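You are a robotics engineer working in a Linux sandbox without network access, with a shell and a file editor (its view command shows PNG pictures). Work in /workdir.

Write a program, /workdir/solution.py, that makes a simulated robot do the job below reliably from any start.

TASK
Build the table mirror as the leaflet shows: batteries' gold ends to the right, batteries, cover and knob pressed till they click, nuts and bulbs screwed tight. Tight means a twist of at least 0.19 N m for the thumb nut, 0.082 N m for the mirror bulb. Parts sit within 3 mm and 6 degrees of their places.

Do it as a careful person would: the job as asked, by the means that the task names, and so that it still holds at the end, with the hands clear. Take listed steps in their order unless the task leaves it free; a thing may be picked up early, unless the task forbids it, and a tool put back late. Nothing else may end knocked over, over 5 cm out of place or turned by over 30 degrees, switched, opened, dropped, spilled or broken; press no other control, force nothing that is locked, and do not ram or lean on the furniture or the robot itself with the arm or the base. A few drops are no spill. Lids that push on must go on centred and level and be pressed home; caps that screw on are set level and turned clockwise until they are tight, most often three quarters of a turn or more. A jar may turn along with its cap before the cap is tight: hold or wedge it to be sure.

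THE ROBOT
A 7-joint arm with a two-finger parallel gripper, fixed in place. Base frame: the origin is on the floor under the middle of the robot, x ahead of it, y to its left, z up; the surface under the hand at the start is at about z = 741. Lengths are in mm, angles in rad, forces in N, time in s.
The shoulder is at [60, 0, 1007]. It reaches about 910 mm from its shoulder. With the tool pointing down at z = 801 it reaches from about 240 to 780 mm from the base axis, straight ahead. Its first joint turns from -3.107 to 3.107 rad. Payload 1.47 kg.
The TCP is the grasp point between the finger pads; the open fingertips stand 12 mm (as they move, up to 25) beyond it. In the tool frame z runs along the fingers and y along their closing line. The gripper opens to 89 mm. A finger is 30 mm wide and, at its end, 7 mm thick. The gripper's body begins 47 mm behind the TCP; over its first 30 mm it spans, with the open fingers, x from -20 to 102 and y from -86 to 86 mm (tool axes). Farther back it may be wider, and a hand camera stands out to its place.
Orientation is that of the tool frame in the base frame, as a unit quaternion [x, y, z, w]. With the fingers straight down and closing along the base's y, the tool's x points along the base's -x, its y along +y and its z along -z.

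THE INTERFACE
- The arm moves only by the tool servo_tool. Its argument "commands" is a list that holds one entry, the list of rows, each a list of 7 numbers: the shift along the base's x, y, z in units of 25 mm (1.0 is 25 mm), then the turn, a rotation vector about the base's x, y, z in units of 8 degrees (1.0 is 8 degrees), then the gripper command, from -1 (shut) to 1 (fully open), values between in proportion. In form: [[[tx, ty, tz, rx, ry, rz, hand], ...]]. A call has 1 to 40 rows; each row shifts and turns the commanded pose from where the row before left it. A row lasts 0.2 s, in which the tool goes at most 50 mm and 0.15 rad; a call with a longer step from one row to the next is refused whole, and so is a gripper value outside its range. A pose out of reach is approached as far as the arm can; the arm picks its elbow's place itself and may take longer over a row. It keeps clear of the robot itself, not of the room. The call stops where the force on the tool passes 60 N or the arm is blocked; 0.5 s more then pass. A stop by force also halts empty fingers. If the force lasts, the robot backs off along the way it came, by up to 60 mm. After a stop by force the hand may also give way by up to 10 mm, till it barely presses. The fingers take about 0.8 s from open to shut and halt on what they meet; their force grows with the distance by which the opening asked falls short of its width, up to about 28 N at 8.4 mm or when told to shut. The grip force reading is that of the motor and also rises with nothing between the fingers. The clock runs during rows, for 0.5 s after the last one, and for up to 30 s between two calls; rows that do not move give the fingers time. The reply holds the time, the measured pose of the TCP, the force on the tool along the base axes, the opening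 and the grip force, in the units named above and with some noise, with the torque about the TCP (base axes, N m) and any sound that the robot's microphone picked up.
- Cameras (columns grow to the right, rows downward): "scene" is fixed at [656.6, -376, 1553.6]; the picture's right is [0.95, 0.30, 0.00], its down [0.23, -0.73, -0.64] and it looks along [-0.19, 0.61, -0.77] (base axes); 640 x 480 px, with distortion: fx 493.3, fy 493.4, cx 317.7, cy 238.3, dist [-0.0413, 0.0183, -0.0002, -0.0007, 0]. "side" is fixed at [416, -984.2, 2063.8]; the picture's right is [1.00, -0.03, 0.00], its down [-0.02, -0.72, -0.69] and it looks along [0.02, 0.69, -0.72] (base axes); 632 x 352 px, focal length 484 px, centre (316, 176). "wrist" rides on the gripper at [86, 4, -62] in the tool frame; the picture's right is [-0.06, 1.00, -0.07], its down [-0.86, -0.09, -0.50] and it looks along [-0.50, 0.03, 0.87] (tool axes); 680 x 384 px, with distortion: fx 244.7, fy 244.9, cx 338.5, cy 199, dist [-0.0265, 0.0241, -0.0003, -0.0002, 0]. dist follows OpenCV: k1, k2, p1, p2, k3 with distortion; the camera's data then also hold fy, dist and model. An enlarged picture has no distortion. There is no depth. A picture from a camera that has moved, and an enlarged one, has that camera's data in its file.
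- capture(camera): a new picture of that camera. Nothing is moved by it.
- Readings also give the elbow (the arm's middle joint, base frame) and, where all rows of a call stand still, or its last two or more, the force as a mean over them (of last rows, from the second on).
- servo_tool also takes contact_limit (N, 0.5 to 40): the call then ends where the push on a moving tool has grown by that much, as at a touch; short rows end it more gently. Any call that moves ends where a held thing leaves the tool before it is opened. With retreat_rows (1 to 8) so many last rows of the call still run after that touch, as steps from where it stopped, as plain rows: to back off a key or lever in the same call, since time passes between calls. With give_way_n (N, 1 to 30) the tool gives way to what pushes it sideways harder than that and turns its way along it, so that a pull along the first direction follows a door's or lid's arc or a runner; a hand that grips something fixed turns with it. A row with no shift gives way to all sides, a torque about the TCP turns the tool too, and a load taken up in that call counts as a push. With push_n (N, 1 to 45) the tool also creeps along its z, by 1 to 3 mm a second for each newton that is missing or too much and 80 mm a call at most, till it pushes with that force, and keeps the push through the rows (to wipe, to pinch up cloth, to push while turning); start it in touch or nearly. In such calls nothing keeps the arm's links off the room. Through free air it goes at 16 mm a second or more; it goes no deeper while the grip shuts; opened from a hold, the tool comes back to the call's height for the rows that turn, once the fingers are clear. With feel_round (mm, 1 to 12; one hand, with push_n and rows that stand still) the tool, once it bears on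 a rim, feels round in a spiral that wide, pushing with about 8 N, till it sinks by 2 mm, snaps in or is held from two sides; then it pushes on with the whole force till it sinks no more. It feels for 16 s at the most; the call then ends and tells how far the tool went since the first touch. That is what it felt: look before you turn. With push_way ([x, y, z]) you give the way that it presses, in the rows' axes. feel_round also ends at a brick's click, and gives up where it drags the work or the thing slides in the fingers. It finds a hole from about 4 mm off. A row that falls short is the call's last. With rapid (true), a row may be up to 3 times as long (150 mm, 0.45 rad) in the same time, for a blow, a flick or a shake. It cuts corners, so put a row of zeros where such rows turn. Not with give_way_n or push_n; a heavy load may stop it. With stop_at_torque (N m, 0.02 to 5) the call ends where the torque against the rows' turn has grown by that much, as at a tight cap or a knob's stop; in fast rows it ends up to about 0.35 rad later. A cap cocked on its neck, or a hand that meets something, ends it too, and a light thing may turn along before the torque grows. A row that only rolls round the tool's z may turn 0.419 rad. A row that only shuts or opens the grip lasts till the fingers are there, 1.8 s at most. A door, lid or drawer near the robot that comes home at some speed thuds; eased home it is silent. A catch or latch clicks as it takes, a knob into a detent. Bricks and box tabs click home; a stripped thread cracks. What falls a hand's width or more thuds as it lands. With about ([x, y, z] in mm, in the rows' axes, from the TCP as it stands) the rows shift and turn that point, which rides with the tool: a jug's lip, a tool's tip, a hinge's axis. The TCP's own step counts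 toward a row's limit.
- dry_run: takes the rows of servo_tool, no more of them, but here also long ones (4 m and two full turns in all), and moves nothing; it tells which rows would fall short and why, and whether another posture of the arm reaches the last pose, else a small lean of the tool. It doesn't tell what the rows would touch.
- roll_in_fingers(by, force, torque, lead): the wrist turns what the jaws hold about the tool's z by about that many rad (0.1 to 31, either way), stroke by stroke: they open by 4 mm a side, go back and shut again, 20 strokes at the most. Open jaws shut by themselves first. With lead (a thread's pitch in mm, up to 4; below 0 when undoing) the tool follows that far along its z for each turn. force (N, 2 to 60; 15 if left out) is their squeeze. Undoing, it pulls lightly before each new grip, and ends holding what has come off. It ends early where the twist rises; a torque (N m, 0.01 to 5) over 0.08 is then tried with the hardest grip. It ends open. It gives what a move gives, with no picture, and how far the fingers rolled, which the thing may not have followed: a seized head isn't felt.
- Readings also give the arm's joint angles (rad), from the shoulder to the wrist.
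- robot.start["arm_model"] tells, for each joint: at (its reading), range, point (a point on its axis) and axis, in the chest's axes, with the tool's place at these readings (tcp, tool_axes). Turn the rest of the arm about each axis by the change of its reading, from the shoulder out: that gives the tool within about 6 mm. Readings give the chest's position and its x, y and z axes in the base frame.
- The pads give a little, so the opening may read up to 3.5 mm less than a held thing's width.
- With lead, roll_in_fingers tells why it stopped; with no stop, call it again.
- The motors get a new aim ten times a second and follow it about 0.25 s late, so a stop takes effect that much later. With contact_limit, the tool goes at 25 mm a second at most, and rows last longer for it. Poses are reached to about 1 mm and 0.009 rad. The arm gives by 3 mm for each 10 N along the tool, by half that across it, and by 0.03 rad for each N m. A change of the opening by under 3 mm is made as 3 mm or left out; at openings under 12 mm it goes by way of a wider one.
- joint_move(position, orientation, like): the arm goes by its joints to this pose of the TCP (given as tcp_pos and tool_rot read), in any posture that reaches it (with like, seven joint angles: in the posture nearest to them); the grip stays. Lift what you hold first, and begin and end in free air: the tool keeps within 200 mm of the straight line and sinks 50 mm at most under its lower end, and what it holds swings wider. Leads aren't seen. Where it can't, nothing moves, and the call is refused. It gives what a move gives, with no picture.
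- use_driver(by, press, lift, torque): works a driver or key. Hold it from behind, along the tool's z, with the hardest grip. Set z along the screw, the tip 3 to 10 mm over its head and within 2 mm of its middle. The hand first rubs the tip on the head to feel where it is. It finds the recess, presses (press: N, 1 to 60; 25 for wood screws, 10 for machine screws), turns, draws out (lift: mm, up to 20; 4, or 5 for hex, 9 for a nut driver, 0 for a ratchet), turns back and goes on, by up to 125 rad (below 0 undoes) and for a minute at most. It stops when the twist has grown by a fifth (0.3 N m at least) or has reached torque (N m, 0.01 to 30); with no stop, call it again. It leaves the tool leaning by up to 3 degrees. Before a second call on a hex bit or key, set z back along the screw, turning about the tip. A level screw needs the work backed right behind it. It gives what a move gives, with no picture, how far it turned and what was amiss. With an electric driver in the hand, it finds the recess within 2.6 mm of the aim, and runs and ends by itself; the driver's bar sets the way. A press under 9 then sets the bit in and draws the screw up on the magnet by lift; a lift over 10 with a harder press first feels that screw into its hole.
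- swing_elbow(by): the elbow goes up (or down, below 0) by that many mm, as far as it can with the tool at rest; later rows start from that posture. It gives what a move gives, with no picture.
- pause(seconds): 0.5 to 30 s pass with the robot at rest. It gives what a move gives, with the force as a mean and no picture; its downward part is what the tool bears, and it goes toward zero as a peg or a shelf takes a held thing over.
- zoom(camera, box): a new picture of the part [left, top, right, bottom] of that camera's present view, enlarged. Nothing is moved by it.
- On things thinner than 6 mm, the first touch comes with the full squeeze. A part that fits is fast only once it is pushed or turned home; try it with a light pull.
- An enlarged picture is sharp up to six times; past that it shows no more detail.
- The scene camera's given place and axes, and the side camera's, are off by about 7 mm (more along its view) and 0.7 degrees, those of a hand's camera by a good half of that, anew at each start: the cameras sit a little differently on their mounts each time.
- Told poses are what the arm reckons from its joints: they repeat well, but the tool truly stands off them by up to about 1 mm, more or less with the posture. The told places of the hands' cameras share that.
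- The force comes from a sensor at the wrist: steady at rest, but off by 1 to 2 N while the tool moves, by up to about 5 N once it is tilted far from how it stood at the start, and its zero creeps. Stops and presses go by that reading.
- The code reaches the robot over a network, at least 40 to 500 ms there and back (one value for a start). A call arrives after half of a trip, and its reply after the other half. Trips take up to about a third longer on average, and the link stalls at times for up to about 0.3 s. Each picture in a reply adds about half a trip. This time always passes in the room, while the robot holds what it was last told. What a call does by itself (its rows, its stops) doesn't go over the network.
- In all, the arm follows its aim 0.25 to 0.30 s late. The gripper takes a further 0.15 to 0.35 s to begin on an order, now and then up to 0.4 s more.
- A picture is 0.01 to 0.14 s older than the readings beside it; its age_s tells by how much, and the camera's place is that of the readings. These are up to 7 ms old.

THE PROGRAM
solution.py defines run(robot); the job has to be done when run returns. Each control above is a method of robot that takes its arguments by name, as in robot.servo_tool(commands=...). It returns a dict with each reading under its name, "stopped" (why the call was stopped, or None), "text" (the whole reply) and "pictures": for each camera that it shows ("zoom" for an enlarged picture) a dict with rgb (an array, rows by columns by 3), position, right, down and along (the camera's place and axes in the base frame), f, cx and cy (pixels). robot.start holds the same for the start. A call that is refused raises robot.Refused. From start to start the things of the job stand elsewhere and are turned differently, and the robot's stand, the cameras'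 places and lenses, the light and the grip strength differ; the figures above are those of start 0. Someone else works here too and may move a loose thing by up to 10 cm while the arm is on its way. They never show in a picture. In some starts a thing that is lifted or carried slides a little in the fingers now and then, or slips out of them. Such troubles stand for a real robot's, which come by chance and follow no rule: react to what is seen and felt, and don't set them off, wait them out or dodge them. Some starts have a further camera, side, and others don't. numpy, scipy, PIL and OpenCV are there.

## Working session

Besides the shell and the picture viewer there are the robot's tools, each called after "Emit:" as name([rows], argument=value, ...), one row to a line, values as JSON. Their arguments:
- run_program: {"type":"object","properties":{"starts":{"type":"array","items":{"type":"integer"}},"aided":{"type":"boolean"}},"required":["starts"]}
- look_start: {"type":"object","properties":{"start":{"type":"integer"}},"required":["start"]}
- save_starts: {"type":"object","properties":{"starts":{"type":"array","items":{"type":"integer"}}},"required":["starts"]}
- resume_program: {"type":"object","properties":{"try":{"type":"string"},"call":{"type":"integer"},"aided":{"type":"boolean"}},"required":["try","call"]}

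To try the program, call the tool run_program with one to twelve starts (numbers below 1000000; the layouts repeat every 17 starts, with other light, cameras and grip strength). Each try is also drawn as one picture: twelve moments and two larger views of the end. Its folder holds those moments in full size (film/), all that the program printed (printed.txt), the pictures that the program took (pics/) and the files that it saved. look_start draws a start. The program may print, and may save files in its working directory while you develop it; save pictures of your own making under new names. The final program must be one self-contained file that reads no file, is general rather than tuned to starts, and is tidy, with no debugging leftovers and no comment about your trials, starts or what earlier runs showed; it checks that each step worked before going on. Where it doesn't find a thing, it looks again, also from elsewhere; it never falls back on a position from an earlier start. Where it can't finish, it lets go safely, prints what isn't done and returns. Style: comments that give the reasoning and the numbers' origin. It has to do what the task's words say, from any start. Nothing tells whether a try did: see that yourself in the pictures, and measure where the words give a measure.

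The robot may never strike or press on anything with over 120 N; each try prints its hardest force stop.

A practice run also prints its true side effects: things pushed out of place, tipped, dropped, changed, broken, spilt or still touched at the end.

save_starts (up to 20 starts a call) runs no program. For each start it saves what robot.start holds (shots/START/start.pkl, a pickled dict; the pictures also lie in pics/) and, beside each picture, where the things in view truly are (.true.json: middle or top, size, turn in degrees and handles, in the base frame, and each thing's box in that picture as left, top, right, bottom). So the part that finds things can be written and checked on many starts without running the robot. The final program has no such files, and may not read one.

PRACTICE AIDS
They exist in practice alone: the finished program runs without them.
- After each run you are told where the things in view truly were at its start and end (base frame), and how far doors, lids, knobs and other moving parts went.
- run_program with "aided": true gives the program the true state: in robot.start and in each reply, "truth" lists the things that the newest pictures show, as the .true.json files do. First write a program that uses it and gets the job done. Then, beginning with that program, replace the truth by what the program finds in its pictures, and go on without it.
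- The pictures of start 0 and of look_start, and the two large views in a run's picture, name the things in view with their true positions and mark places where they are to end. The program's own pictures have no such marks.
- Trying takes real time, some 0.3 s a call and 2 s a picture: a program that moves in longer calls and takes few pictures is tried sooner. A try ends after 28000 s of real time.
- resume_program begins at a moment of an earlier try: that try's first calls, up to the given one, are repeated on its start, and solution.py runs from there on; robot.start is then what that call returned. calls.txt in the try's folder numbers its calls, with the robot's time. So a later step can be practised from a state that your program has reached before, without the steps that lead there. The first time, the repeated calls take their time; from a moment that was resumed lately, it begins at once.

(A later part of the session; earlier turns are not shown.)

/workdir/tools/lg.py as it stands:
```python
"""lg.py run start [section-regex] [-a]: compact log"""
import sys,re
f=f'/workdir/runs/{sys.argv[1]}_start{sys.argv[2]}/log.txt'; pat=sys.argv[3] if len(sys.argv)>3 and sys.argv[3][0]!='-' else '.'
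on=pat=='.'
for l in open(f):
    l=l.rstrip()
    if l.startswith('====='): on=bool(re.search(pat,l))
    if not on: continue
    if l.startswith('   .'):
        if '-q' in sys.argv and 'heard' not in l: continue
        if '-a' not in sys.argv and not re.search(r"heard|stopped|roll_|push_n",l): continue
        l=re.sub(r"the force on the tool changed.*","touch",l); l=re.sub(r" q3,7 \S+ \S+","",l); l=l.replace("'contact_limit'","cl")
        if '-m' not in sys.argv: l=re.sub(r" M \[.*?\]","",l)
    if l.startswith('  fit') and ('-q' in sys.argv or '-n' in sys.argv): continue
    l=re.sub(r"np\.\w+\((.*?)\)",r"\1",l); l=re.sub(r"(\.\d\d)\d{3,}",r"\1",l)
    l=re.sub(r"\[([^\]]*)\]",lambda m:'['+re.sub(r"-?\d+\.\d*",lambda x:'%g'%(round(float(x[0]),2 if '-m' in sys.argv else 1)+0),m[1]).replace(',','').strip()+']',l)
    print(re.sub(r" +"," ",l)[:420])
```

```bash
cd /workdir && cat src/j_job.py
```

```text
# ---------------------------------------------------------------------------
# The job: the leaflet's steps in their order.
# ---------------------------------------------------------------------------

# A part's place in the base's axes; how far over it the part is clear of what guides it in;
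# and how far over it the part may come to rest before it is pressed or screwed home.
Seat = namedtuple("Seat", "name kind at axes rise proud")
UPRIGHT = np.eye(4)
SEATS = [
    Seat("rear battery", "battery", (0, WELL_Y + CELL_PITCH / 2, 17.5), LYING, 14, 15),    # gold end to the right
    Seat("front battery", "battery", (0, WELL_Y - CELL_PITCH / 2, 17.5), LYING, 14, 15),
    Seat("cover", "cover", (0, WELL_Y, DECK), UPRIGHT, 4, 5),
    Seat("left pillar", "pillar", (-ROD_X, ROD_Y, DECK), UPRIGHT, ROD_TOP - DECK, 2.5),
    Seat("right pillar", "pillar", (ROD_X, ROD_Y, DECK), turn(np.pi * Z), ROD_TOP - DECK, 2.5),
    Seat("pane", "pane", (0, ROD_Y, DECK + 4.7), UPRIGHT, ROD_TOP - DECK - 4.7, 25),
    Seat("light bar", "bar", (0, ROD_Y, DECK + PILLAR_TOP), UPRIGHT, 32, 3),
    Seat("left nut", "nut", (-ROD_X, ROD_Y, DECK + PILLAR_TOP + BAR_TOP), UPRIGHT, 16, 11.5),
    Seat("right nut", "nut", (ROD_X, ROD_Y, DECK + PILLAR_TOP + BAR_TOP), UPRIGHT, 16, 11.5),
    Seat("left bulb", "bulb", (-SOCKET_PITCH, ROD_Y, 178.5), UPRIGHT, 12, 10.3),
    Seat("middle bulb", "bulb", (0, ROD_Y, 178.5), UPRIGHT, 12, 10.3),
    Seat("right bulb", "bulb", (SOCKET_PITCH, ROD_Y, 178.5), UPRIGHT, 12, 10.3),
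    Seat("cup", "cup", (*CUP_AT, DECK), UPRIGHT, 8, 2.5),
    Seat("knob", "knob", (*KNOB_AT, DECK), UPRIGHT, 12, 6),
]
DROP = 12.0     # the fingers' ribs do not fit the well: a battery may have to be let go this far over its place


def place_of(bench, seat):
    return bench.base.T @ shift(np.multiply(seat.at, bench.scale)) @ seat.axes


def draw_base_nearer(bench):
    """Screwing needs the tool upright. If a thread is too far out for that, slide the base in by its battery well."""
    arm, base, home = bench.arm, bench.base, bench.base.middle
    inward, others = heading(-bench.outward(home)), all_solids(t for t in bench.things if t is not base)

    def ease(by):
        return bench.chain.ease([frame(-Z, -level(inward), base.at(*seat.at) + by + (seat.rise + 20 + grip) * Z)
                                 for seat in SEATS for kind, grip in (("nut", 26), ("bulb", 52)) if seat.kind == kind]).min()

    for _ in range(3):
        # It has to stay within 5 cm of where it stood, and clear of everything else.
        ways = [home + far * level(inward + aside) - base.middle for far in range(5, 46, 5) for aside in (0, 0.3, -0.3, 0.6, -0.6)]
        ways = [by for by in ways if others.distance(base.skin()[::3] + by).min() > 4 and ease(by) > ease(0)]
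        if ease(0) > 0.03 or not ways:
            return
        by = max(ways, key=lambda by: min(ease(by), 0.15))
        opening = 60 * base.scale - 17      # the fingers' backs then span the well, with 2 mm to spare each side
        poses = np.array([frame(-Z, side * base.T[:3, 0], base.at(0, WELL_Y, DECK) + (fingertip(opening) - 6) * Z)
                          for side in (-1, 1)])
        inside = poses[bench.chain.ease(poses).argmax()]
        bench.travel(raised(inside, 40))
        arm.jaws(opening)
        come_over(bench, inside, 15)
        if arm.feel_down(inside[2, 3], 4) and gap(arm.tool, inside) > 3:
            raise Setback("the fingers did not get into the well")
        # Before the base follows, the fingers take up their play in the well, 10 by 2 mm, and the arm gives by 3.
        slack = base.T[:3, :3] @ (np.clip(by @ base.T[:3, :3] / 5, -1, 1) * [12, 5, 0])
        arm.glide(shift(by + slack) @ arm.aim, step=3)
        arm.glide(shift(-slack) @ arm.aim, step=3)
        arm.jaws(opening - 6)
        base.T = shift(by) @ base.T
        bench.travel(bench.within_reach(raised(arm.aim, 200)))
        track_base(bench, base.at(0, WELL_Y, DECK))


def offset(bench, seat, thing):
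    """How far the part is beside its place and over it, and by what angle it is off."""
    place = place_of(bench, seat)
    miss = (thing.T - place)[:3, 3]
    turns = symmetries(thing.kind)
    if len(turns) > 2:
        angle = angle_between(thing.T[:3, 2], place[:3, 2])
    else:
        angle = min(np.linalg.norm(turn_between(T, place)) for T in thing.T @ turns)
    return np.hypot(*miss[:2]), miss[2], angle


def fetch(bench, seat):
    """Get a part for the seat into the hand; return it with the plan, or with None if it is on the seat already.

    One that lies awkwardly is first laid out where it can be gripped as it must be.
    """
    place = place_of(bench, seat)
    if seat.kind in bench.missing() and np.hypot(*(bench.last_seen - place[:3, 3])[:2]) < 40:
        bench.things.append(Thing(seat.kind, raised(place, min(seat.proud / 2, 5)), bench.scale))
        with contextlib.suppress(Setback):      # one that was lost over its seat may have fallen onto it
            inspect(bench, bench.things[-1])
    search(bench, [seat.kind])
    if not (parts := bench.loose(place[:3, 3], seat.kind)):
        raise Setback(f"no {seat.kind} is to be found")
    thing = min(parts, key=lambda part: part.lying)     # those that stand go first, and leave more room
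    for _ in range(5):
        views = inspect(bench, thing)
        beside, over, angle = offset(bench, seat, thing)
        if beside < 3 and over < seat.proud * bench.scale and angle < 0.1:
            return thing, None
        goal = raised(place, DROP * (seat.kind == "battery"))
        if plan := plan_move(bench, thing, [[goal]], seat.rise * bench.scale, to_mount=True):
            take(bench, thing, plan, views)
            return thing, plan
        if not lay_out(bench, thing, views):
            make_room(bench, thing)
    raise Setback(f"the {seat.kind} cannot be gripped as it must be")


def bring(bench, seat, plan):
    """Carry the part to over its seat, measure both there, and return the pose that it is to have."""
    arm, rise = bench.arm, seat.rise * bench.scale
    relative = inverse(bench.base.T) @ plan.goal
    # The first look is from over the rods, in case the base has been moved.
    for height in sorted({max(rise, (ROD_TOP - seat.at[2] - 1) * bench.scale), rise}, reverse=True):
        for _ in range(2):
            goal = bench.base.T @ relative
            bench.travel(bench.within_reach(stand_off(goal @ inverse(bench.in_hand), height)))
            look_in_hand(bench)
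            if track_base(bench, goal[:3, 3] + rise * Z):
                break
    goal = bench.base.T @ relative
    if seat.kind == "pane" and bench.held.moves > 1:        # it has missed twice: try a little to all sides in turn
        goal = shift(1.4 * level(2.4 * bench.held.moves)) @ goal
    if seat.kind == "bulb":         # the sockets are on the bar, which has some play on the rods
        bar = bench.of_kind("bar")[0]
        seen = bar.moved(bar.T)
        screens = bench.obstacles(bar) + bench.held.solids()
        if fit(seen, [arm.look(goal[:3, 3], 45)], 2, (1, 1, 0), (0, 0, 0.005), screens) > SEEN:
            goal[:2, 3] = seen.at(round(put(inverse(bar.T), goal[:3, 3])[0] / SOCKET_PITCH) * SOCKET_PITCH, 0, 0)[:2]
    return goal


def lower(bench, seat, goal):
    """Lower the held part to the pose goal, and tell whether it got there. Where it meets a rim, feel round for the hole.

    The fits have about 0.5 mm of play, no more than the arm's own scatter.
    """
    arm, proud = bench.arm, seat.proud * bench.scale

    def left():
        return (arm.tool @ bench.in_hand)[2, 3] - place_of(bench, seat)[2, 3]

    come_over(bench, goal @ inverse(bench.in_hand), seat.rise * bench.scale + 8)
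    entry, stuck_at = arm.aim, np.inf
    for _ in range(5):
        height = (goal @ inverse(bench.in_hand))[2, 3] - 6
        if seat.kind == "battery":      # till the ribs, 8 mm behind the fingertips, are 1 mm over the deck
            height = bench.base.at(0, 0, DECK)[2] + fingertip(arm.width) - 7
        touched = arm.feel_down(height, 6, step=3)
        if left() > proud:
            look_in_hand(bench)     # it may only have slid down in the fingers
        check_held(bench)
        if left() < proud:
            return True
        if seat.kind == "pane":         # a touch on a corner swings it in the fingers; its holder sets it level again
            lift(bench, entry[2, 3] - arm.aim[2, 3])
            raise Setback("the pane has missed the grooves")
        if touched:
            if left() > stuck_at - 1.5:
                break
            stuck_at = left()
            arm.bear_down(6, feel_round=3)
        if np.hypot(*(arm.tool - entry)[:2, 3]) > 5.5:      # it is sliding off, or dragging the base along
            break
    return not lift(bench, entry[2, 3] - arm.aim[2, 3])     # a part that is caught is in its seat or thread after all


def press(bench, seat, thing):
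    """Press the part with the shut fingers till it clicks; it takes up to 42 N, and the robot stops at 60."""
    arm = bench.arm
    sides = np.radians(range(0, 360, 15 if seat.kind == "knob" else 180))
    touch(bench, thing.top, heading(bench.base.T[:3, 0]) + sides, 12)
    first_touch = arm.aim
    for _ in range(20):             # the arm gives, so each step adds about 5 N
        if "snap" in arm.heard or arm.follow([raised(arm.aim, -2)], rest=2) or arm.force[2] > 49:
            break
    if "snap" not in arm.heard:     # it may be caught on an edge: rub it in
        arm.glide(first_touch, step=8, rest=2)
        arm.bear_down(45, feel_round=3)
    arm.glide(raised(pose(first_touch[:3, :3], arm.tool[:3, 3]), 25), step=8)
    if "snap" not in arm.heard:
        raise Setback(f"the {seat.name} did not click")


def screwing_grip(thing, camera_side):
    thread = THREADS[thing.kind]
    return frame(-Z, camera_side, thing.at(0, 0, thread.tips) + fingertip(thread.width) * Z)


@contextlib.contextmanager
def holding_down(arm, thread):
    """Wind the wrist back and grip the part; let it go afterwards.

    On a smooth table the mirror turns along from about 0.2 N m. So the hand
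    aims 3 mm too low, which holds it down with about 5 N.
    """
    half_back = turn((-1 - arm.reading["joint angles"][6]) / 2 * Z)     # in one piece it might go the wrong way round
    grip = arm.aim @ half_back @ half_back
    arm.move([arm.aim @ half_back, grip], rest=1)
    arm.jaws(0)
    arm.glide(raised(grip, -3), step=1.5, rest=1)
    try:
        yield
    finally:
        arm.jaws(thread.width + 10)
    arm.glide(pose(arm.aim[:3, :3], grip[:3, 3]))


def slow_stroke(arm, thread):
    """Turn the part by up to 2 rad in 8 s; tell whether the twist stopped that."""
    with holding_down(arm, thread):
        end = raised(arm.aim, -thread.pitch / np.pi) @ turn(2 * Z)
        return "torque" in (arm.follow(line(arm.aim, end, 1, 0.051), stop_at_torque=thread.torque) or "")


def tighten(arm, thread):
    """Step on till the wrist bears the twist at rest, and tell whether it does.

    This comes last since the wrist springs back after a stop and takes the part along. On
    the nut the pads bite at each ridge, 0.5 rad apart, so the steps cover more than that.
    """
    unloaded = arm.twist
    with holding_down(arm, thread):
        for _ in range(22):
            arm.follow([arm.aim @ turn(0.03 * Z)])
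            if arm.twist - unloaded > thread.torque + 0.03:     # the reading's noise
                return True
    return False


def screw(bench, seat, thing):
    """Turn the part till it is down on its seat and tight. The hand is round it already."""
    arm, thread, stops = bench.arm, THREADS[seat.kind], 0
    for _ in range(25):             # a nut takes about 7 turns, a bulb 3
        # A quick turn runs 0.3 rad past the stop and would swing the whole mirror round, so the last ones go slowly.
        if offset(bench, seat, thing)[1] > 1.8 * thread.pitch:
            resists = arm.roll(2 * np.pi, thread.pitch, thread.torque)
        else:
            resists = slow_stroke(arm, thread)
        if fit(thing, [arm.look(thing.skin(), 15)], 4, (0.7, 0.7, 3), 0, bench.obstacles(thing)) < GLIMPSED:
            break
        # The part may have slid in the fingers on its way here, and the strokes make the hand wander.
        arm.glide(screwing_grip(thing, arm.aim[:3, 0]), step=3, rest=1)
        if resists and offset(bench, seat, thing)[1] > 3:       # it jams before it is down: cross-threaded
            arm.roll(-np.pi, thread.pitch, 2 * thread.torque)
        elif resists:
            stops += 1
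            if tighten(arm, thread) or stops == 3:      # smooth pads bear the twist only while they move
                return rise_over(bench, thing)
    raise Setback(f"the {seat.name} does not screw down")


def straddle(bench, thing):
    """Bring the open fingers down round a part that sits on its thread."""
    arm = bench.arm
    grip = screwing_grip(thing, bench.outward(thing.middle))
    arm.jaws(THREADS[thing.kind].width * thing.scale + 10)
    bench.travel(raised(grip, 45))
    arm.feel_down(grip[2, 3], 4, step=4)


def check_seat(bench, seat, thing):
    """See that the part is within the task's 3 mm and 6 degrees of its place."""
    arm, before, views = bench.arm, bench.base.T, []
    bench.travel(bench.within_reach(stand_off(arm.aim, 10)))
    track_base(bench, thing.middle)
    thing.T = pose((bench.base.T @ inverse(before) @ thing.T)[:3, :3], place_of(bench, seat)[:3, 3])

    def sits():
        seen = thing.moved(thing.T)
        share = fit(seen, views, 4, (0.7, 0.7, 2), (0.03, 0.03, 0.1), bench.obstacles(thing), shift(thing.middle))
        beside, over, angle = offset(bench, seat, seen)
        return share > (GLIMPSED if seat.kind == "bulb" else SEEN) and np.hypot(beside, over) < 3 and angle < np.radians(6)

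    views.append(arm.look(thing.skin(), 10))
    if not sits():      # one view tells little along its own line of sight
        for T in bench.stereo(thing):
            bench.travel(T)
            views.append(arm.look(thing.skin(), 10))
        if not sits():
            raise Setback(f"the {seat.name} does not sit in its place")


def mount(bench, seat):
    """Do one of the leaflet's steps."""
    arm = bench.arm
    thing, plan = fetch(bench, seat)
    if plan:
        arm.heard = ""
        if not any(lower(bench, seat, goal := bring(bench, seat, plan)) for _ in range(3)):
            raise Setback(f"the {seat.name} does not go down into its place")
        reached = pose(goal[:3, :3], (arm.tool @ bench.in_hand)[:3, 3])
        if seat.kind not in THREADS:
            let_go(bench, plan.parting)
            reached[2, 3] = place_of(bench, seat)[2, 3]
        thing.T, bench.held = reached, None
    elif seat.kind in THREADS:
        straddle(bench, thing)
    if seat.kind in THREADS:
        screw(bench, seat, thing)
    elif seat.kind in ("battery", "cover", "knob") and "snap" not in arm.heard:
        press(bench, seat, thing)
    check_seat(bench, seat, thing)
    bench.mounted.append(thing)
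    arm.heard = ""


def insist(bench, tries, step, *arguments):
    """Do a step; after a setback free the hand and begin it again."""
    for left in reversed(range(tries)):
        try:
            return step(bench, *arguments)
        except Setback:
            recover(bench)
            if not left:
                raise


def prepare(bench):
    survey(bench)
    draw_base_nearer(bench)


def run(robot):
    bench = Bench(robot)
    try:
        insist(bench, 3, prepare)
        for seat in SEATS:
            insist(bench, 9, mount, seat)
        print("The table mirror is built.")
    except Setback as why:
        print(f"Stopped, since {why}. Not done: {', '.join(seat.name for seat in SEATS[len(bench.mounted):])}.")
    with contextlib.suppress(Setback):
        bench.arm.move(bench.climb(bench.arm.aim, bench.table + 380))
```

```bash
cd /workdir && cat src/i_handling.py src/d_arm.py
```

```text
# ---------------------------------------------------------------------------
# Taking a part and putting it down.
# ---------------------------------------------------------------------------

def come_over(bench, T, height):
    """Go across to over the tool pose T, as high as the reach allows, then down to that height above it."""
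    arm = bench.arm
    overs = [raised(T, by) for by in np.linspace(max(arm.aim[2, 3] - T[2, 3], height), height, 6)]
    over = overs[np.argmax(np.r_[bench.chain.ease(overs[:-1]) > 0, True])]
    arm.move(line(arm.aim, over, 10) + line(over, overs[-1], 10), rest=1)
    arm.settle()


def check_held(bench):
    """The thinnest part, the pane, is 4 mm thick. A stop for a slip halts the fingers before they are shut."""
    if bench.arm.width < 1.5 or "left the tool" in (bench.arm.reading["stopped"] or ""):
        raise Setback(f"the {bench.held.kind} has slipped out of the fingers")


def lift(bench, by):
    """Raise the held part; tell whether it came freely. Parts weigh under 2 N; a caught one would lift the mirror."""
    arm, start = bench.arm, bench.arm.aim
    caught = arm.feel(by * Z, 5, step=4)
    check_held(bench)
    if caught:
        arm.glide(start, step=2)
    return not caught


def take(bench, thing, plan, views):
    """Grip the thing as planned and lift it a little."""
    arm = bench.arm
    thing.T = plan.start
    arm.jaws(plan.opening)
    bench.travel(stand_off(backed(thing.T @ plan.grasp.T, 22), 0))
    # It may have been moved while the arm was on its way.
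    view, middle = arm.look(thing.skin(), 8), thing.middle
    share = fit_resting(bench, thing, [view], 2.5, 0.3)
    if share < 0.5 or np.linalg.norm(thing.middle - middle) > 2 + thing.shape.radius / 40:
        raise Setback(f"the {thing.kind} has been moved")
    thing.T = plan.start
    fit_resting(bench, thing, views + [view], 1.5)
    grip = thing.T @ plan.grasp.T
    bench.failed_grips.append(grip)     # till it has proved itself
    come_over(bench, backed(grip, 35), 0)
    if arm.feel((grip - arm.aim)[:3, 3], 4, step=4) and gap(arm.tool, grip) > 2:
        for other in bench.loose(middle)[:3]:
            bench.forget(other)
        raise Setback(f"the fingers met something beside the {thing.kind}")
    arm.jaws(0)
    bench.held, bench.taken_from = thing, thing.T
    # The pads centre it and turn it square to themselves; only its place between them stays as measured.
    off = inverse(arm.tool) @ grip
    bench.in_hand = shift(off[:3, 3] * [1, 0, 1]) @ turn(turn_between(np.eye(4), off) * Y) @ inverse(plan.grasp.T)
    if not max(plan.grasp.width - 4, 1.5) < arm.width < plan.grasp.width + 3:
        raise Setback(f"the fingers did not get the {thing.kind}")
    if not lift(bench, 25):
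        raise Setback(f"the {thing.kind} is caught")
    bench.failed_grips.pop()


def look_in_hand(bench):
    """Measure how the held thing sits. Mostly it has slid down the pads, if at all; it can also shift and swing."""
    thing, arm = bench.held, bench.arm
    check_held(bench)
    thing.T = arm.tool @ bench.in_hand
    view = arm.look(np.r_[thing.skin(), thing.skin() - 10 * Z], 8)
    about, best = view.tool @ shift(15 * Z), (0.0, None)
    edge_on = thing.kind == "pane"      # its slant then hardly shows, and it hangs as level as it stood
    slides = [(shift(-down * Z), (0.4, 0.3, 3), 0 if edge_on else 0.015) for down in range(0, 24, 3)]
    swings = [(about @ shift([x, 0, z]) @ turn(angle * Y) @ inverse(about), (3, 0.3, 3), 0.15)
              for angle in (0, 0.2, -0.2, 0.5, -0.5) for x in (0, 5, -5) for z in (0, 6, 14) if not edge_on]
    for trials in (slides[:1], slides[1:], swings):
        for change, slide, tilt in trials:
            guess = thing.moved(change @ view.tool @ bench.in_hand)
            share = fit(guess, [view], 2.5 + 10 * tilt, slide, (0.004, tilt, 0.01), bench.obstacles(), about)
            best = max(best, (share - 0.002 * gap(guess.T, thing.T) - 0.4 * tilt, guess.T), key=lambda pair: pair[0])
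        if best[0] > (0.92 if len(trials) == 1 else 0.75):
            break
    if best[0] < GLIMPSED:
        raise Setback(f"the {thing.kind} sits askew in the fingers")
    thing.T, bench.in_hand = best[1], inverse(view.tool) @ best[1]


def let_go(bench, opening):
    """Open the fingers no wider than there is room for, and draw them up past the thing."""
    arm, thing = bench.arm, bench.held
    thing.T, bench.held = arm.tool @ bench.in_hand, None
    arm.jaws(opening)
    rise_over(bench, thing)


def rise_over(bench, thing):
    arm = bench.arm
    lowest = hand_solids(arm.width).placed(arm.aim).skin(100)[:, 2].min()
    by = max(thing.top[2] + 8 - lowest, 10)
    arm.move([bench.within_reach(T) for T in line(arm.aim, backed(arm.aim, by), 7)])


def set_down(bench, goal, opening):
    """Put the held thing down at the pose goal. That goes by touch, as it may have slid down in the fingers."""
    arm, thing = bench.arm, bench.held
    tool = goal @ inverse(bench.in_hand)
    bench.travel(raised(tool, 40))
    check_held(bench)
    come_over(bench, tool, 35)
    arm.feel_down(tool[2, 3] - 8, 3, step=2)
    let_go(bench, opening)
    thing.T, thing.moves = goal, thing.moves + 1


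def free_spots(bench, thing):
    """The roomiest places between the trays and the base, where the table is sure to be, or on the tray with the rack."""
    points = np.concatenate([other.skin() for other in bench.things if other is not thing])
    outline = cv2.convexHull(np.float32(np.concatenate([t.skin()[:, :2] for t in bench.of_kind("base", "tray", "rack")])))
    ticks = np.arange(-400, 401, 12)
    grid = [bench.base.middle[:2] + step for step in itertools.product(ticks, ticks)]
    floors = [[np.r_[xy, bench.table] for xy in grid if cv2.pointPolygonTest(outline, xy.tolist(), True) > 20]]
    floors += [[rack.at(x, y, TRAY_FLOOR) for x in range(-90, 91, 10) for y in range(-80, 31, 10)]
               for rack in bench.of_kind("rack")]
    rated, spots = [], []
    for floor in map(np.array, floors):
        room = cKDTree(points[points[:, 2] > floor[0, 2] + 2.5, :2]).query(floor[:, :2])[0]
        reach = np.hypot(*(floor - bench.chain.shoulder).T[:2])
        merit = np.minimum(room, 70) - 0.3 * np.maximum(abs(reach - 470) - 110, 0)
        rated += zip(merit - 0.02 * np.linalg.norm(floor - thing.middle, axis=1), floor)
    for _, spot in sorted(rated, key=lambda pair: -pair[0]):
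        if len(spots) < 4 and all(np.linalg.norm(spot - other) > 60 for other in spots):
            spots.append(spot)
    return spots


def parking_poses(bench, thing, rest):
    """For each free spot, the poses in which the thing has room there, on the face that it has in rest."""
    obstacles = bench.obstacles(thing)
    round_about_z = rest[2, 2] > 0.5 and len(symmetries(thing.kind)) > 2
    for spot in free_spots(bench, thing) if thing.kind != "pane" else ():       # the pane stands in its holder only
        goals = [shift(spot) @ turn(np.radians(yaw) * Z) @ rest for yaw in range(0, 1 if round_about_z else 360, 30)]
        if goals := [T for T in goals if obstacles.distance(thing.moved(raised(T, 8)).skin()).min() > 6]:
            yield goals


def plan_lay_out(bench, thing, left_out=()):
    """A plan to move a part to a free spot, the right way up, so that it can be gripped afresh, or None.

    To stand a fallen part up, the hand must lean far along it. In the open that
    costs about 2; where it costs over 3, the part is first laid out in the open.
    """
    right, *wrong = rests(thing.kind, thing.scale)
    choices = list(parking_poses(bench, thing, right))
    if thing.lying and wrong:
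        def standing_up(T, limit):
            return plan_move(bench, thing.moved(T), choices, 10, left_out=[thing, *left_out], limit=limit)

        if plan := standing_up(thing.T, 3 + thing.moves):
            return plan
        rest = max(wrong, key=lambda T: T[2, :3] @ thing.T[2, :3])
        top_to_robot = (T for goals in parking_poses(bench, thing, rest)
                        for T in sorted(goals, key=lambda T: T[:3, 2] @ bench.outward(T[:3, 3]))[:7])
        stages = itertools.islice(([T] for T in top_to_robot if standing_up(T, 2.5)), 2)
        return plan_move(bench, thing, itertools.chain(stages, choices), 10, left_out=left_out)
    return plan_move(bench, thing, choices, 10, left_out=left_out)


def lay_out(bench, thing, views):
    """Move a part to a free spot; tell whether there was a way to."""
    if plan := plan_lay_out(bench, thing):
        take(bench, thing, plan, views)
        set_down(bench, plan.goal, plan.parting)
    return bool(plan)


def draw_out(bench, thing):
    """Set the fingertips on a part that is wedged in and draw it to where it can be gripped; tell whether there was a way to."""
    arm, obstacles, skin = bench.arm, bench.obstacles(thing), thing.skin() + 3 * Z
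    tight = min(obstacles.distance(skin).min(), 0) - 1      # it may rub along what it touches now
    sides = heading(thing.T[:3, 2]) + np.radians(range(0, 360, 15))
    for by in (far * level(side) for far in (20, 35, 50) for side in sides):
        there = thing.moved(shift(by) @ thing.T)
        if (all(obstacles.distance(skin + step).min() > tight for step in np.linspace(0 * by, by, 12))
                and plan_move(bench, there, [[raised(there.T, 60)]], 10, left_out=[thing], limit=3)):
            touch(bench, thing.top, sides, 6)
            arm.bear_down(4, line(arm.aim, shift(by) @ arm.aim, 2))
            thing.T = there.T
            rise_over(bench, thing)
            return True
    return False


def make_room(bench, thing):
    """Lay out a neighbour that keeps the fingers off the thing, or else draw the thing out."""
    neighbours = bench.loose(thing.middle)[1:4]
    for left_out in [[other] for other in neighbours] + [neighbours]:
        if plan_lay_out(bench, thing, left_out) and any(lay_out(bench, other, inspect(bench, other)) for other in left_out):
            return
    if not draw_out(bench, thing):
        raise Setback(f"the fingers cannot get at the {thing.kind}")


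def put_back(bench):
    """Put the held part back. A bulb, which may have been perched on an edge, goes to a free spot."""
    thing, width, goal = bench.held, bench.arm.width + 1, bench.taken_from
    if not lift(bench, 15):
        return let_go(bench, width + 6)
    with contextlib.suppress(Setback):      # it has to go down even if it cannot be made out
        look_in_hand(bench)
    for goals in parking_poses(bench, thing, rests("bulb", thing.scale)[0]) if thing.kind == "bulb" else ():
        goals = goals[0] @ symmetries("bulb")
        stance = best_stance(bench, goals @ inverse(bench.in_hand), width, bench.obstacles(), 10, gaps=(3,))
        if stance is not NO_STANCE:
            goal = goals[stance.which]
            break
    return set_down(bench, goal, width + 6)


def recover(bench):
    """After a setback: put back what is still held, free the hand, and see whether the base has been shifted."""
    arm = bench.arm
    arm.follow([], rest=3)
    if bench.held and arm.width >= 1.5:
        with contextlib.suppress(Setback):
            put_back(bench)
    if thing := bench.held:
        if arm.width >= 1.5:        # it could not be carried back: it goes down where it is
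            arm.feel_down(bench.table, 3, step=4)
            arm.jaws(arm.width + 7)
        thing.T, bench.held = arm.tool @ bench.in_hand, None
        bench.forget(thing)
    arm.follow(line(arm.aim, bench.within_reach(raised(arm.aim, 40)), 8))
    if bench.base:
        with contextlib.suppress(Setback):
            track_base(bench, bench.base.middle)
# ---------------------------------------------------------------------------
# The arm: its reach, and moves that are given as poses of the tool.
# ---------------------------------------------------------------------------

OPEN = 88.8                   # the widest opening


class Setback(Exception):
    """A step did not work; it may be tried again."""


class Chain:
    """The arm's kinematics, from the model in robot.start, for many poses at once."""

    def __init__(self, start):
        model = start["arm_model"]
        chest = pose(np.transpose(start["chest axes"]), start["chest position"])
        self.rest, self.points = np.array(model["at"]), put(chest, model["point"])
        self.axes = unit(model["axis"]) @ chest[:3, :3].T
        self.tool = chest @ frame(model["tool_axes"][2], model["tool_axes"][0], model["tcp"])
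        self.shoulder = self.points[0]

    def forward(self, joints):
        """The tool's poses, how they change with each joint, and the joints' places."""
        T, axes, points = np.tile(np.eye(4), (len(joints), 1, 1)), [], []
        for angles, axis, point in zip((joints - self.rest).T, self.axes, self.points):
            axes.append(T[:, :3, :3] @ axis)
            points.append(T[:, :3, :3] @ point + T[:, :3, 3])
            T[:, :3, :3] = T[:, :3, :3] @ Rotation.from_rotvec(angles[:, None] * axis).as_matrix()
            T[:, :3, 3] = points[-1] - T[:, :3, :3] @ point
        T, points = T @ self.tool, np.array(points)
        return T, np.concatenate([np.cross(axes, T[:, :3, 3] - points), axes], 2).transpose(1, 2, 0), points

    def solve(self, goals):
        """Joint angles with the elbow straight up, and each pose's ease: its least margin to a limit."""
        goals = np.reshape(goals, (-1, 4, 4))
        wrist = goals[:, :3, 3] - 247 * goals[:, :3, 2] - self.shoulder     # the sixth joint's place on the tool
        azimuth = np.arctan2(wrist[:, 1], wrist[:, 0])
        joints = np.tile([0, 0.3, 0, 1.7, 0, 1.14, 0.0], (len(goals), 1))
        joints[:, 0], joints[:, 6] = azimuth, azimuth - np.arctan2(goals[:, 1, 0], goals[:, 0, 0])
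        free, weight = [0, 1, 3, 4, 5, 6], np.repeat([1 / 300, 1], 3)
        for _ in range(14):
            T, J, _ = self.forward(joints)
            twist = Rotation.from_matrix(goals[:, :3, :3] @ T[:, :3, :3].transpose(0, 2, 1)).as_rotvec()
            miss, J = np.c_[goals[:, :3, 3] - T[:, :3, 3], twist] * weight, J[:, :, free] * weight[:, None]
            Jt = J.transpose(0, 2, 1)
            step = np.linalg.solve(Jt @ J + 1e-3 * np.eye(6), Jt @ miss[..., None])[..., 0]
            joints[:, free] += step / np.maximum(np.abs(step).max(1, keepdims=True) / 0.5, 1)
        joints[:, 6] = wrap(joints[:, 6])
        # The elbow is stretched at 0.40 rad and ends at 3.16, the wrist is singular at 0 and the roll
        # ends at 3.05; a wrist within 180 mm of the shoulder's axis meets the robot itself.
        ease = np.min([joints[:, 3] - 0.58, joints[:, 5] - 0.22, 2.9 - np.abs(joints[:, 6]), 3.05 - joints[:, 3],
                       2.0 - np.abs(joints[:, 4]), (np.hypot(wrist[:, 0], wrist[:, 1]) - 190) / 200], 0)
        return joints, np.where(np.abs(miss).max(1) < 0.004, ease, -1)

    def ease(self, goals):
        return self.solve(goals)[1]


def line(A, B, step, angle=0.1):
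    """Poses after A on the straight way to B, at most step and angle apart."""
    rotvec = turn_between(A, B)
    count = int(np.ceil(max(gap(A, B) / step, np.linalg.norm(rotvec) / angle, 1)))
    return [pose((turn(rotvec * k) @ A)[:3, :3], (1 - k) * A[:3, 3] + k * B[:3, 3])
            for k in np.arange(1, count + 1) / count]


class Arm:
    """The robot's controls. aim is the commanded pose, from which the rows count."""

    def __init__(self, robot):
        self.robot, self.reading, self.chain = robot, robot.start, Chain(robot.start)
        self.aim, self.opening, self.heard = self.tool, OPEN, ""
        self.camera = robot.capture(camera="wrist")["pictures"]["wrist"]
        self.lens = Lens(inverse(self.tool) @ camera_pose(self.camera))

    @property
    def tool(self):
        return pose(Rotation.from_quat(self.reading["tool_rot"]).as_matrix(), self.reading["tcp_pos"])

    @property
    def width(self):
        return self.reading["width"]

    @property
    def force(self):
        return np.array(self.reading.get("mean force", self.reading["ft_force"]))

    @property
    def twist(self):
        """The torque against a clockwise turn of the upright tool."""
        return self.reading["ft_torque"][2]

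    def call(self, control, **arguments):
        try:
            self.reading = getattr(self.robot, control)(**arguments)
        except self.robot.Refused as refusal:
            raise Setback(f"{control} was refused: {refusal}") from None
        self.heard += self.reading["text"]
        if self.reading["stopped"]:
            self.aim = self.tool
        return self.reading["stopped"]

    def follow(self, poses, rest=0, **options):
        """Go through the poses, a row each, then stand for rest rows; return why it stopped, if it did."""
        poses = list(poses) or [self.aim]
        poses += poses[-1:] * rest
        for first in range(0, len(poses), 40):
            rows = []
            for T in poses[first:first + 40]:
                rows.append(np.r_[(T[:3, 3] - self.aim[:3, 3]) / 25, turn_between(self.aim, T) / np.radians(8),
                                  2 * self.opening / OPEN - 1].tolist())
                self.aim = T
            if stopped := self.call("servo_tool", commands=[rows], **options):
                return stopped
        return None

    def move(self, poses, rest=0):
        """Follow poses that lie in free air, in rows of at most 45 mm and 0.14 rad."""
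        rows = [T for A, B in zip([self.aim] + poses, poses) for T in line(A, B, 45, 0.14)]
        if stopped := self.follow(rows, rest):
            raise Setback(stopped)

    def settle(self):
        """Make sure that the tool is at its aim: after a row that fell short, the robot counts on from there."""
        goal = self.aim
        for _ in range(3):
            if gap(self.tool, goal) < 1.6:      # poses are reached to about 1 mm
                return
            self.aim = pose(goal[:3, :3], self.tool[:3, 3])
            self.glide(goal, step=5, rest=1)
        raise Setback("the arm does not get there")

    def glide(self, goal, step=15.0, rest=0):
        self.move(line(self.aim, goal, step), rest)

    def feel(self, by, limit, step=2.0):
        """Creep on by this shift; tell whether a push of limit newtons came first."""
        start, way = self.aim, unit(by)
        if not self.follow(line(start, shift(by) @ start, step), contact_limit=limit):
            return False
        self.aim = shift(way * (way @ (self.tool - start)[:3, 3])) @ start     # such a stop leaves the aim on the line
        return True

    def feel_down(self, height, limit, step=2.0):
        return self.feel((height - self.aim[2, 3]) * Z, limit, step)

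    def bear_down(self, push, poses=(), **options):
        """Let the robot keep up a downward push; the aim then is where the tool has got to."""
        self.follow(poses, rest=2, push_n=push, push_way=[0, 0, -1], **options)
        self.aim = pose(self.aim[:3, :3], self.tool[:3, 3])

    def roll(self, by, pitch, torque):
        """Turn what is between the jaws along its thread; tell whether the twist rose to torque."""
        stopped = self.call("roll_in_fingers", by=by, force=28, torque=torque, lead=float(np.sign(by) * pitch))
        self.aim, self.opening = self.tool, self.width
        return "twist" in (stopped or "")

    def jaws(self, opening):
        self.opening = float(np.clip(opening, 0, OPEN))
        self.follow([])

    def swing(self, goal):
        """Go to goal by the joints, which also puts the elbow straight up; tell whether the robot would."""
        try:
            stopped = self.call("joint_move", position=goal[:3, 3].tolist(), like=self.chain.solve(goal)[0][0].tolist(),
                                orientation=Rotation.from_matrix(goal[:3, :3]).as_quat().tolist())
        except Setback:
            return False
        if stopped:
            raise Setback(stopped)
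        self.aim = goal
        return True

    def look(self, points=None, margin=10.0):
        """A view of the points and margin mm round them, or of all that the camera sees."""
        size = np.array(self.camera["rgb"].shape[1::-1], float)
        middle = half = size / 2
        if points is not None:
            q = put(inverse(self.tool @ self.lens.seat), np.reshape(points, (-1, 3)))
            px_per_mm = self.camera["f"] / np.maximum(q[:, 2:], 30)
            uv = q[:, :2] * px_per_mm + [self.camera["cx"], self.camera["cy"]]
            low, high = np.clip([(uv - margin * px_per_mm).min(0), (uv + margin * px_per_mm).max(0)], 0, size)
            half = size / 2 * max(*(high - low) / size, 1 / 6)      # sharp up to six times
            middle = np.clip((low + high) / 2, half, size - half)
        box = np.clip([middle - half, middle + half], 0, size).ravel().tolist()
        return View(self.robot.zoom(camera="wrist", box=box)["pictures"]["zoom"], self.lens, self.width)
```

```bash
cd /workdir && python3 tools/lg.py 024 76 pane -n | cut -c1-220 | head -150
```

```text
===== mount pane t 431.4
 > inspect pane t 431.4
 > offset pane pane t 436.2
 < offset [291.7 -30.9 7.1] cpu 0.0
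 > plan_move pane t 436.2
 < plan_move ('cost 0.05 g0.00 w4 open 16 part 10 tilt 0 0', array([0 0 93.4])) cpu 0.0
 > take pane t 436.2
 > look_in_hand t 455.5
 < look_in_hand (array([-0.5 -1.6 61.1]), array([-0.1 1.1 -57.3])) cpu 0.2
 > track_base t 455.5
 < track_base (True, array([405.4 416.6 749.5]), -23.68) cpu 0.1
 > lower pane t 455.5
 . 461.8 servo 40 {cl: 6} [422.7 457.6 1023.3] err [0 0 0] F [-0.5 -0.5 0.2] w 4.1 25.8 stopped in row 18: touch
 > look_in_hand t 461.8
 < look_in_hand (array([-0.2 -1.9 62.3]), array([-0.1 1.3 -57.3])) cpu 0.1
SETBACK in lower : the pane has missed the grooves
 > recover t 464.8
 > put_back t 466.2
 > look_in_hand t 467.5
 < look_in_hand (array([-0.1 -1.9 61.2]), array([-0.1 1.2 -57.3])) cpu 0.1
 > set_down t 467.5
 . 476.8 servo 22 {cl: 3} [193.5 637.2 892.5] err [0 0 0] F [-0.3 -0.4 0.5] w 4.1 25.8 stopped in row 12: touch
 > track_base t 481.1
 < track_base (True, array([406.1 415.4 749.5]), -23.84) cpu 0.1
===== mount pane t 481.1
 > inspect pane t 481.1
SETBACK in inspect : the pane is no longer where it was
 > recover t 484.6
 > track_base t 487.7
 < track_base (True, array([406.7 414.9 749.5]), -23.65) cpu 0.1
===== mount pane t 487.7
 > scan t 487.7
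 > find pane t 496.9
 < find [] cpu 2.1
 > scan t 496.9
 > find pane t 509.7
 < find [] cpu 2.1
 > scan t 509.7
 > find pane t 521.3
 < find [] cpu 2.4
 > scan t 521.3
 > find pane t 535.6
 < find [] cpu 2.2
 > scan t 535.6
 > find pane t 547.9
 < find [] cpu 2.2
 > scan t 547.9
 > find pane t 577.8
 < find [] cpu 2.0
 > scan t 577.8
 > find pane t 593.6
 < find [] cpu 2.3
 > scan t 593.6
 > find pane t 605.9
 < find [] cpu 2.0
 > scan t 605.9
 > find pane t 632.2
 < find [] cpu 1.9
 > scan t 632.2
 > find pane t 657.9
 < find [] cpu 1.8
 > scan t 657.9
 > find pane t 671.0
 < find [] cpu 2.0
 > scan t 671.0
 > find pane t 684.5
 < find [] cpu 1.8
 > scan t 684.5
 > find pane t 696.2
 < find [] cpu 2.0
 > scan t 696.2
 > find pane t 720.6
 < find [] cpu 2.2
 > scan t 720.6
 > find pane t 733.2
 < find [] cpu 2.2
 > scan t 733.2
 > find pane t 759.3
 < find [] cpu 3.0
 > scan t 759.3
 > find pane t 772.2
 < find [] cpu 3.0
SETBACK in mount : no pane is to be found
 > recover t 772.2
 > track_base t 778.4
 < track_base (True, array([405.7 415.9 749.5]), -23.66) cpu 0.1
===== mount pane t 778.4
 > scan t 778.4
 > find pane t 789.0
 < find [] cpu 2.0
 > scan t 789.0
 > find pane t 802.6
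 < find [] cpu 2.2
 > scan t 802.6
 > find pane t 816.3
 < find [] cpu 2.1
 > scan t 816.3
 > find pane t 827.8
 < find [] cpu 2.3
 > scan t 827.8
 > find pane t 840.2
 < find [] cpu 2.4
 > scan t 840.2
 > find pane t 870.1
 < find [] cpu 2.0
 > scan t 870.1
 > find pane t 884.4
 < find [] cpu 2.2
 > scan t 884.4
 > find pane t 898.1
 < find [] cpu 2.0
 > scan t 898.1
 > find pane t 924.5
 < find [] cpu 2.0
 > scan t 924.5
 > find pane t 951.3
 < find [] cpu 2.0
 > scan t 951.3
 > find pane t 966.5
 < find [] cpu 2.0
 > scan t 966.5
 > find pane t 979.5
 < find [] cpu 1.9
 > scan t 979.5
 > find pane t 992.5
 < find [] cpu 1.9
 > scan t 992.5
 > find pane t 1018.3
 < find [] cpu 2.4
 > scan t 1018.3
 > find pane t 1032.4
 < find [] cpu 1.9
 > scan t 1032.4
 > find pane t 1056.7
 < find [] cpu 2.5
 > scan t 1056.7
 > find pane t 1070.0
 < find [] cpu 3.5
SETBACK in mount : no pane is to be found
 > recover t 1070.0
 > track_base t 1077.5
 < track_base (True, array([405.6 415.8 749.5]), -23.66) cpu 0.1
===== mount pane t 1077.5
 > scan t 1077.5
 > find pane t 1088.2
 < find [] cpu 1.8
 > scan t 1088.2
 > find pane t 1100.7
 < find [] cpu 1.8
 > scan t 1100.7
```

```bash
cd /workdir && cat tools/panex.py; python3 tools/panex.py 024; cat dev/log.py; cat tools/vf.py; ls runs/024_start76 runs/024_start76/film; ls runs/024_start76/pics | wc -l
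```

```text
"""pane: error along its length at the pick, in the hand, and the base's error along its x"""
exec(open('/workdir/tools/vf.py').read().split("if __name__")[0])
import re,glob
for run in sys.argv[1:]:
  for f in sorted(glob.glob(f'/workdir/runs/{run}_start*/log.txt')):
    st=int(re.search(r'start(\d+)',f)[1]); TR={}; FT=[]
    with open(f.replace('log.txt','rec.pkl'),'rb') as p:
        while True:
            try: o=pickle.load(p)
            except Exception: break
            if o[0]=='truth': TR[o[2]]=o[3]
            if o[0]=='fit': FT.append(o[2])
    out=[]; after=False
    for d in FT:
        k=d['kind']
        if k=='pane' and (len(d['views'])==3 or d['about'] is not None and len(d['views'])==1 and np.ndim(d['args'][2]) and d['args'][2][0]==0.004) or k=='base' and after:
            ts=[t for t in TR.get(d['views'][-1],[]) if t['name'].endswith(k)]
            if not ts: continue
            th=Thing(k,d['T'],d['s']); ax=th.T[:3,0]*np.sign(-th.T[1,0]+th.T[0,0])
            e=(th.middle-ts[0]['centre'])@ax
            lab='B' if k=='base' else 'pick' if len(d['views'])==3 else 'h'
            if lab!='h' or not after: out.append('%s %.1f'%(lab,e)+(' z%.1f (%.2f)'%(th.middle[2]-ts[0]['centre'][2],d['share']) if k=='pane' else ''))
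            after=lab=='h'
    print(run,st,' '.join(out[:8]))
024 135 pick -0.2 z-0.3 (0.97) h 0.3 z0.8 (0.94) B -0.0
024 74 pick -0.5 z-0.0 (0.92) h 0.4 z0.5 (0.92) B -0.1
024 76 pick 0.1 z-0.1 (0.92) h -0.2 z-0.3 (0.87) B 0.5 h 0.2 z-3.4 (0.90) B 1.7
024 77 pick 0.3 z0.1 (0.97) h 0.9 z-0.1 (0.90) B 0.6
024 80 pick -0.6 z-0.9 (0.93) h -1.2 z1.0 (0.94) B -0.6
024 81 pick -0.4 z-0.5 (0.85) h 0.3 z1.7 (0.86) B 0.3
024 83 pick -0.1 z-0.5 (0.89) h 0.2 z0.5 (0.76) B -0.1
024 89 pick -0.5 z-0.7 (0.96) h -1.7 z7.0 (0.84) B -0.5
024 90 pick -0.3 z-0.8 (0.92) h -0.2 z-0.6 (0.92) B 0.2
024 92 pick -0.3 z-0.1 (0.86) h -0.2 z9.4 (0.76) B 0.8
024 99 pick 0.1 z-0.1 (0.91) h 0.2 z1.9 (0.78) B -0.8
# dev hooks: log calls, views and fits to files
import pickle, time, traceback, builtins
np.set_printoptions(precision=2,suppress=True,linewidth=200)
_L={}
def note(*a):
    if 'f' not in _L: _L['f']=open('log.txt','w'); _L['p']=open('rec.pkl','wb'); _L['n']=0; _L['k']=0
    builtins.print(*a,file=_L['f'],flush=True)
def rec(*a): pickle.dump(a,_L['p']); _L['p'].flush()
_STD=('t:','tcp_pos','tool_rot','ft_force','ft_torque','width','gripper_force','joint angles','elbow','chest','mean force','joints allow')
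_call=Arm.call
def _c(self,control,**k):
    r=_call(self,control,**k); R=self.reading
    opt={a:b for a,b in k.items() if a not in('commands','position','orientation','like')}
    extra=' | '.join(l for l in R['text'].split('\n') if l and not l.startswith(_STD))
    n=len(k['commands'][0]) if 'commands' in k else ''
    note('   .',R['t'],control[:5],n,opt or '',R['tcp_pos'],'err',self.tool[:3,3]-self.aim[:3,3],'F',self.force,'M',R['ft_torque'],'w',R['width'],R['gripper_force'],'q3,7',R['joint angles'][2],R['joint angles'][6],extra[:400])
    return r
Arm.call=_c
_vi=View.__init__
def _v(self,picture,lens,width):
    _vi(self,picture,lens,width)
    if 'f' not in _L: note('')
    self.id=_L['n']; _L['n']+=1
    p=dict(picture); p['rgb']=cv2.imencode('.jpg',np.ascontiguousarray(p['rgb'][:,:,::-1]),[cv2.IMWRITE_JPEG_QUALITY,93,cv2.IMWRITE_JPEG_SAMPLING_FACTOR,cv2.IMWRITE_JPEG_SAMPLING_FACTOR_444])[1]
    rec('view',self.id,p,width)
View.__init__=_v
_fit=fit
def fit(thing,views,reach,slide,tilt,others=Solids(),about=None,**k):
    T0,s0,seat0=thing.T.copy(),thing.scale,views[0].lens.seat.copy(); m0=thing.middle
    sh=_fit(thing,views,reach,slide,tilt,others,about,**k); lens=views[0].lens
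    rec('fit',_L['k'],dict(kind=thing.kind,T0=T0,s0=s0,T=thing.T,s=thing.scale,views=[v.id for v in views],args=(reach,slide,tilt),others=(others.T.astype('f4'),others.half.astype('f4'),others.round),about=about,k=k,share=sh,seat0=seat0,seat=lens.seat,told=lens.told_seat,balance=lens.balance))
    note('  fit',_L['k'],thing.kind,'v%d+%d'%(views[0].id,len(views)),'r',reach,'share %.2f'%sh,'at',thing.middle,'moved',thing.middle-m0,'turn',np.degrees(turn_between(T0,thing.T)),'s %.4f'%thing.scale if k.get('resize') else '')
    _L['k']+=1
    return sh
def _rel(B,T): return put(inverse(B.base.T),T[:3,3])/B.scale
def _wrap(name,show=None):
    f=globals()[name]
    def g(B,*a,**k):
        lab=[getattr(x,'name',None) or getattr(x,'kind',None) or (x if isinstance(x,str) else '') for x in a]; t0=time.process_time()
        note('=====' if name in('mount','prepare') else ' >',name,*lab,'t',B.arm.reading['t'])
        if name=='mount': rec('state',B.arm.reading['t'],dict(things=[(t.kind,t.T,t.scale,t in B.mounted) for t in B.things],table=B.table,seat=B.lens.seat,told=B.lens.told_seat,balance=B.lens.balance,aim=B.arm.aim,opening=B.arm.opening))
        try: r=f(B,*a,**k)
        except Setback as e:
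            if not hasattr(e,'told'): e.told=1; note('SETBACK in',name,':',e)
            raise
        if show: note(' <',name,show(B,r,*a),'cpu %.1f'%(time.process_time()-t0))
        return r
    globals()[name]=g
def _plan(B,p,t,*a):
    if not p: return None
    tl=lambda T: round(np.degrees(angle_between((T@p.grasp.T)[:3,2],-Z)))
    return 'cost %.2f g%.2f w%.0f open %.0f part %.0f tilt %d %d'%(p.cost,p.grasp.cost,p.grasp.width,p.opening,p.parting,tl(p.start),tl(p.goal)),put(p.grasp.T,fingertip(p.grasp.width)*Z)
for _n in 'mount prepare scan inspect take set_down lay_out recover draw_base_nearer press screw check_seat make_room put_back'.split(): _wrap(_n)
_wrap('find',lambda B,r,*a:[t.middle.round() for t in r]); _wrap('plan_move',_plan)
_wrap('look_in_hand',lambda B,r:(put(B.in_hand,B.held.shape.middle*B.scale),B.in_hand[:3,2]*57.3))
_wrap('track_base',lambda B,r,*a:(r,B.base.T[:3,3],np.degrees(heading(B.base.T[:3,0]))))
_wrap('offset',lambda B,r,*a:np.array(r)*[1,1,57.3])
_wrap('lower',lambda B,r,*a:(r,_rel(B,B.arm.tool@B.in_hand)))
_run=run
def print(*a,**k): builtins.print(*[str(x).split(' Not done')[0] for x in a],**k)
def run(robot):
    note('start'); z=robot.zoom
    class R:
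        def __getattr__(s,n): return getattr(robot,n)
        def zoom(s,**k):
            r=z(**k)
            if 'truth' in r: rec('truth',r.get('t'),_L['n'],r['truth'])
            return r
    try: _run(R())
    except Exception: note(traceback.format_exc()); builtins.print('exception',traceback.format_exc()[-300:])
"""vf.py run start cols scale ids...: draws fits (fN: all its views, fN.k: k-th) or raw views (vN)"""
exec(open('/workdir/tools/dev.py').read())
def load_rec(run,st):
    V={};F={};O=[]; f=open(f'/workdir/runs/{run}_start{st}/rec.pkl','rb')
    while True:
        try: r=pickle.load(f)
        except Exception: break
        if r[0]=='view': V[r[1]]=r[2:]
        elif r[0]=='fit': F[r[1]]=r[2]
        else: O.append(r)
    return V,F,O
def mkview(V,i,lens):
    p=dict(V[i][0]); p['rgb']=cv2.imdecode(p['rgb'],1)[:,:,::-1]; v=View(p,lens,V[i][1]); v.id=i; return v
def mkfit(V,f,start=False):
    lens=Lens(f['told']); lens.seat=f['seat0' if start else 'seat']; lens.balance=f['balance']
    return Thing(f['kind'],f['T0' if start else 'T'],f['s0' if start else 's']),[mkview(V,i,lens) for i in f['views']],Solids(f['others'][0].astype(float),*f['others'][1:])
if __name__=='__main__' and sys.argv[0].endswith('vf.py'):
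    ims=[]; run=sys.argv[1]; V,F,_=load_rec(run,sys.argv[2])
    for a in sys.argv[5:]:
        if a[0]=='s': V,F,_=load_rec(run,a[1:]); continue
        if a[0]=='v': new=[cv2.imdecode(V[int(a[1:])][0]['rgb'],1)]
        else:
            n,*k=a[1:].split('.'); t,vs,o=mkfit(V,F[int(n)]); new=[draw(v,[t],o) for v in ([vs[int(x)] for x in k] or vs)]
        for im in new: cv2.putText(im,a,(5,20),0,0.7,(0,255,255),2); ims.append(im)
    mont(ims,'/workdir/tmp/a.png',int(sys.argv[3]),float(sys.argv[4]))
runs/024_start76:
calls.txt
film
film.png
log.txt
pics
printed.txt
rec.pkl
solution.py

runs/024_start76/film:
00_0s.png
01_40s.png
02_88s.png
03_178s.png
04_249s.png
05_347s.png
06_442s.png
07_610s.png
08_835s.png
09_1087s.png
10_1214s.png
11_1367s.png
1586
```

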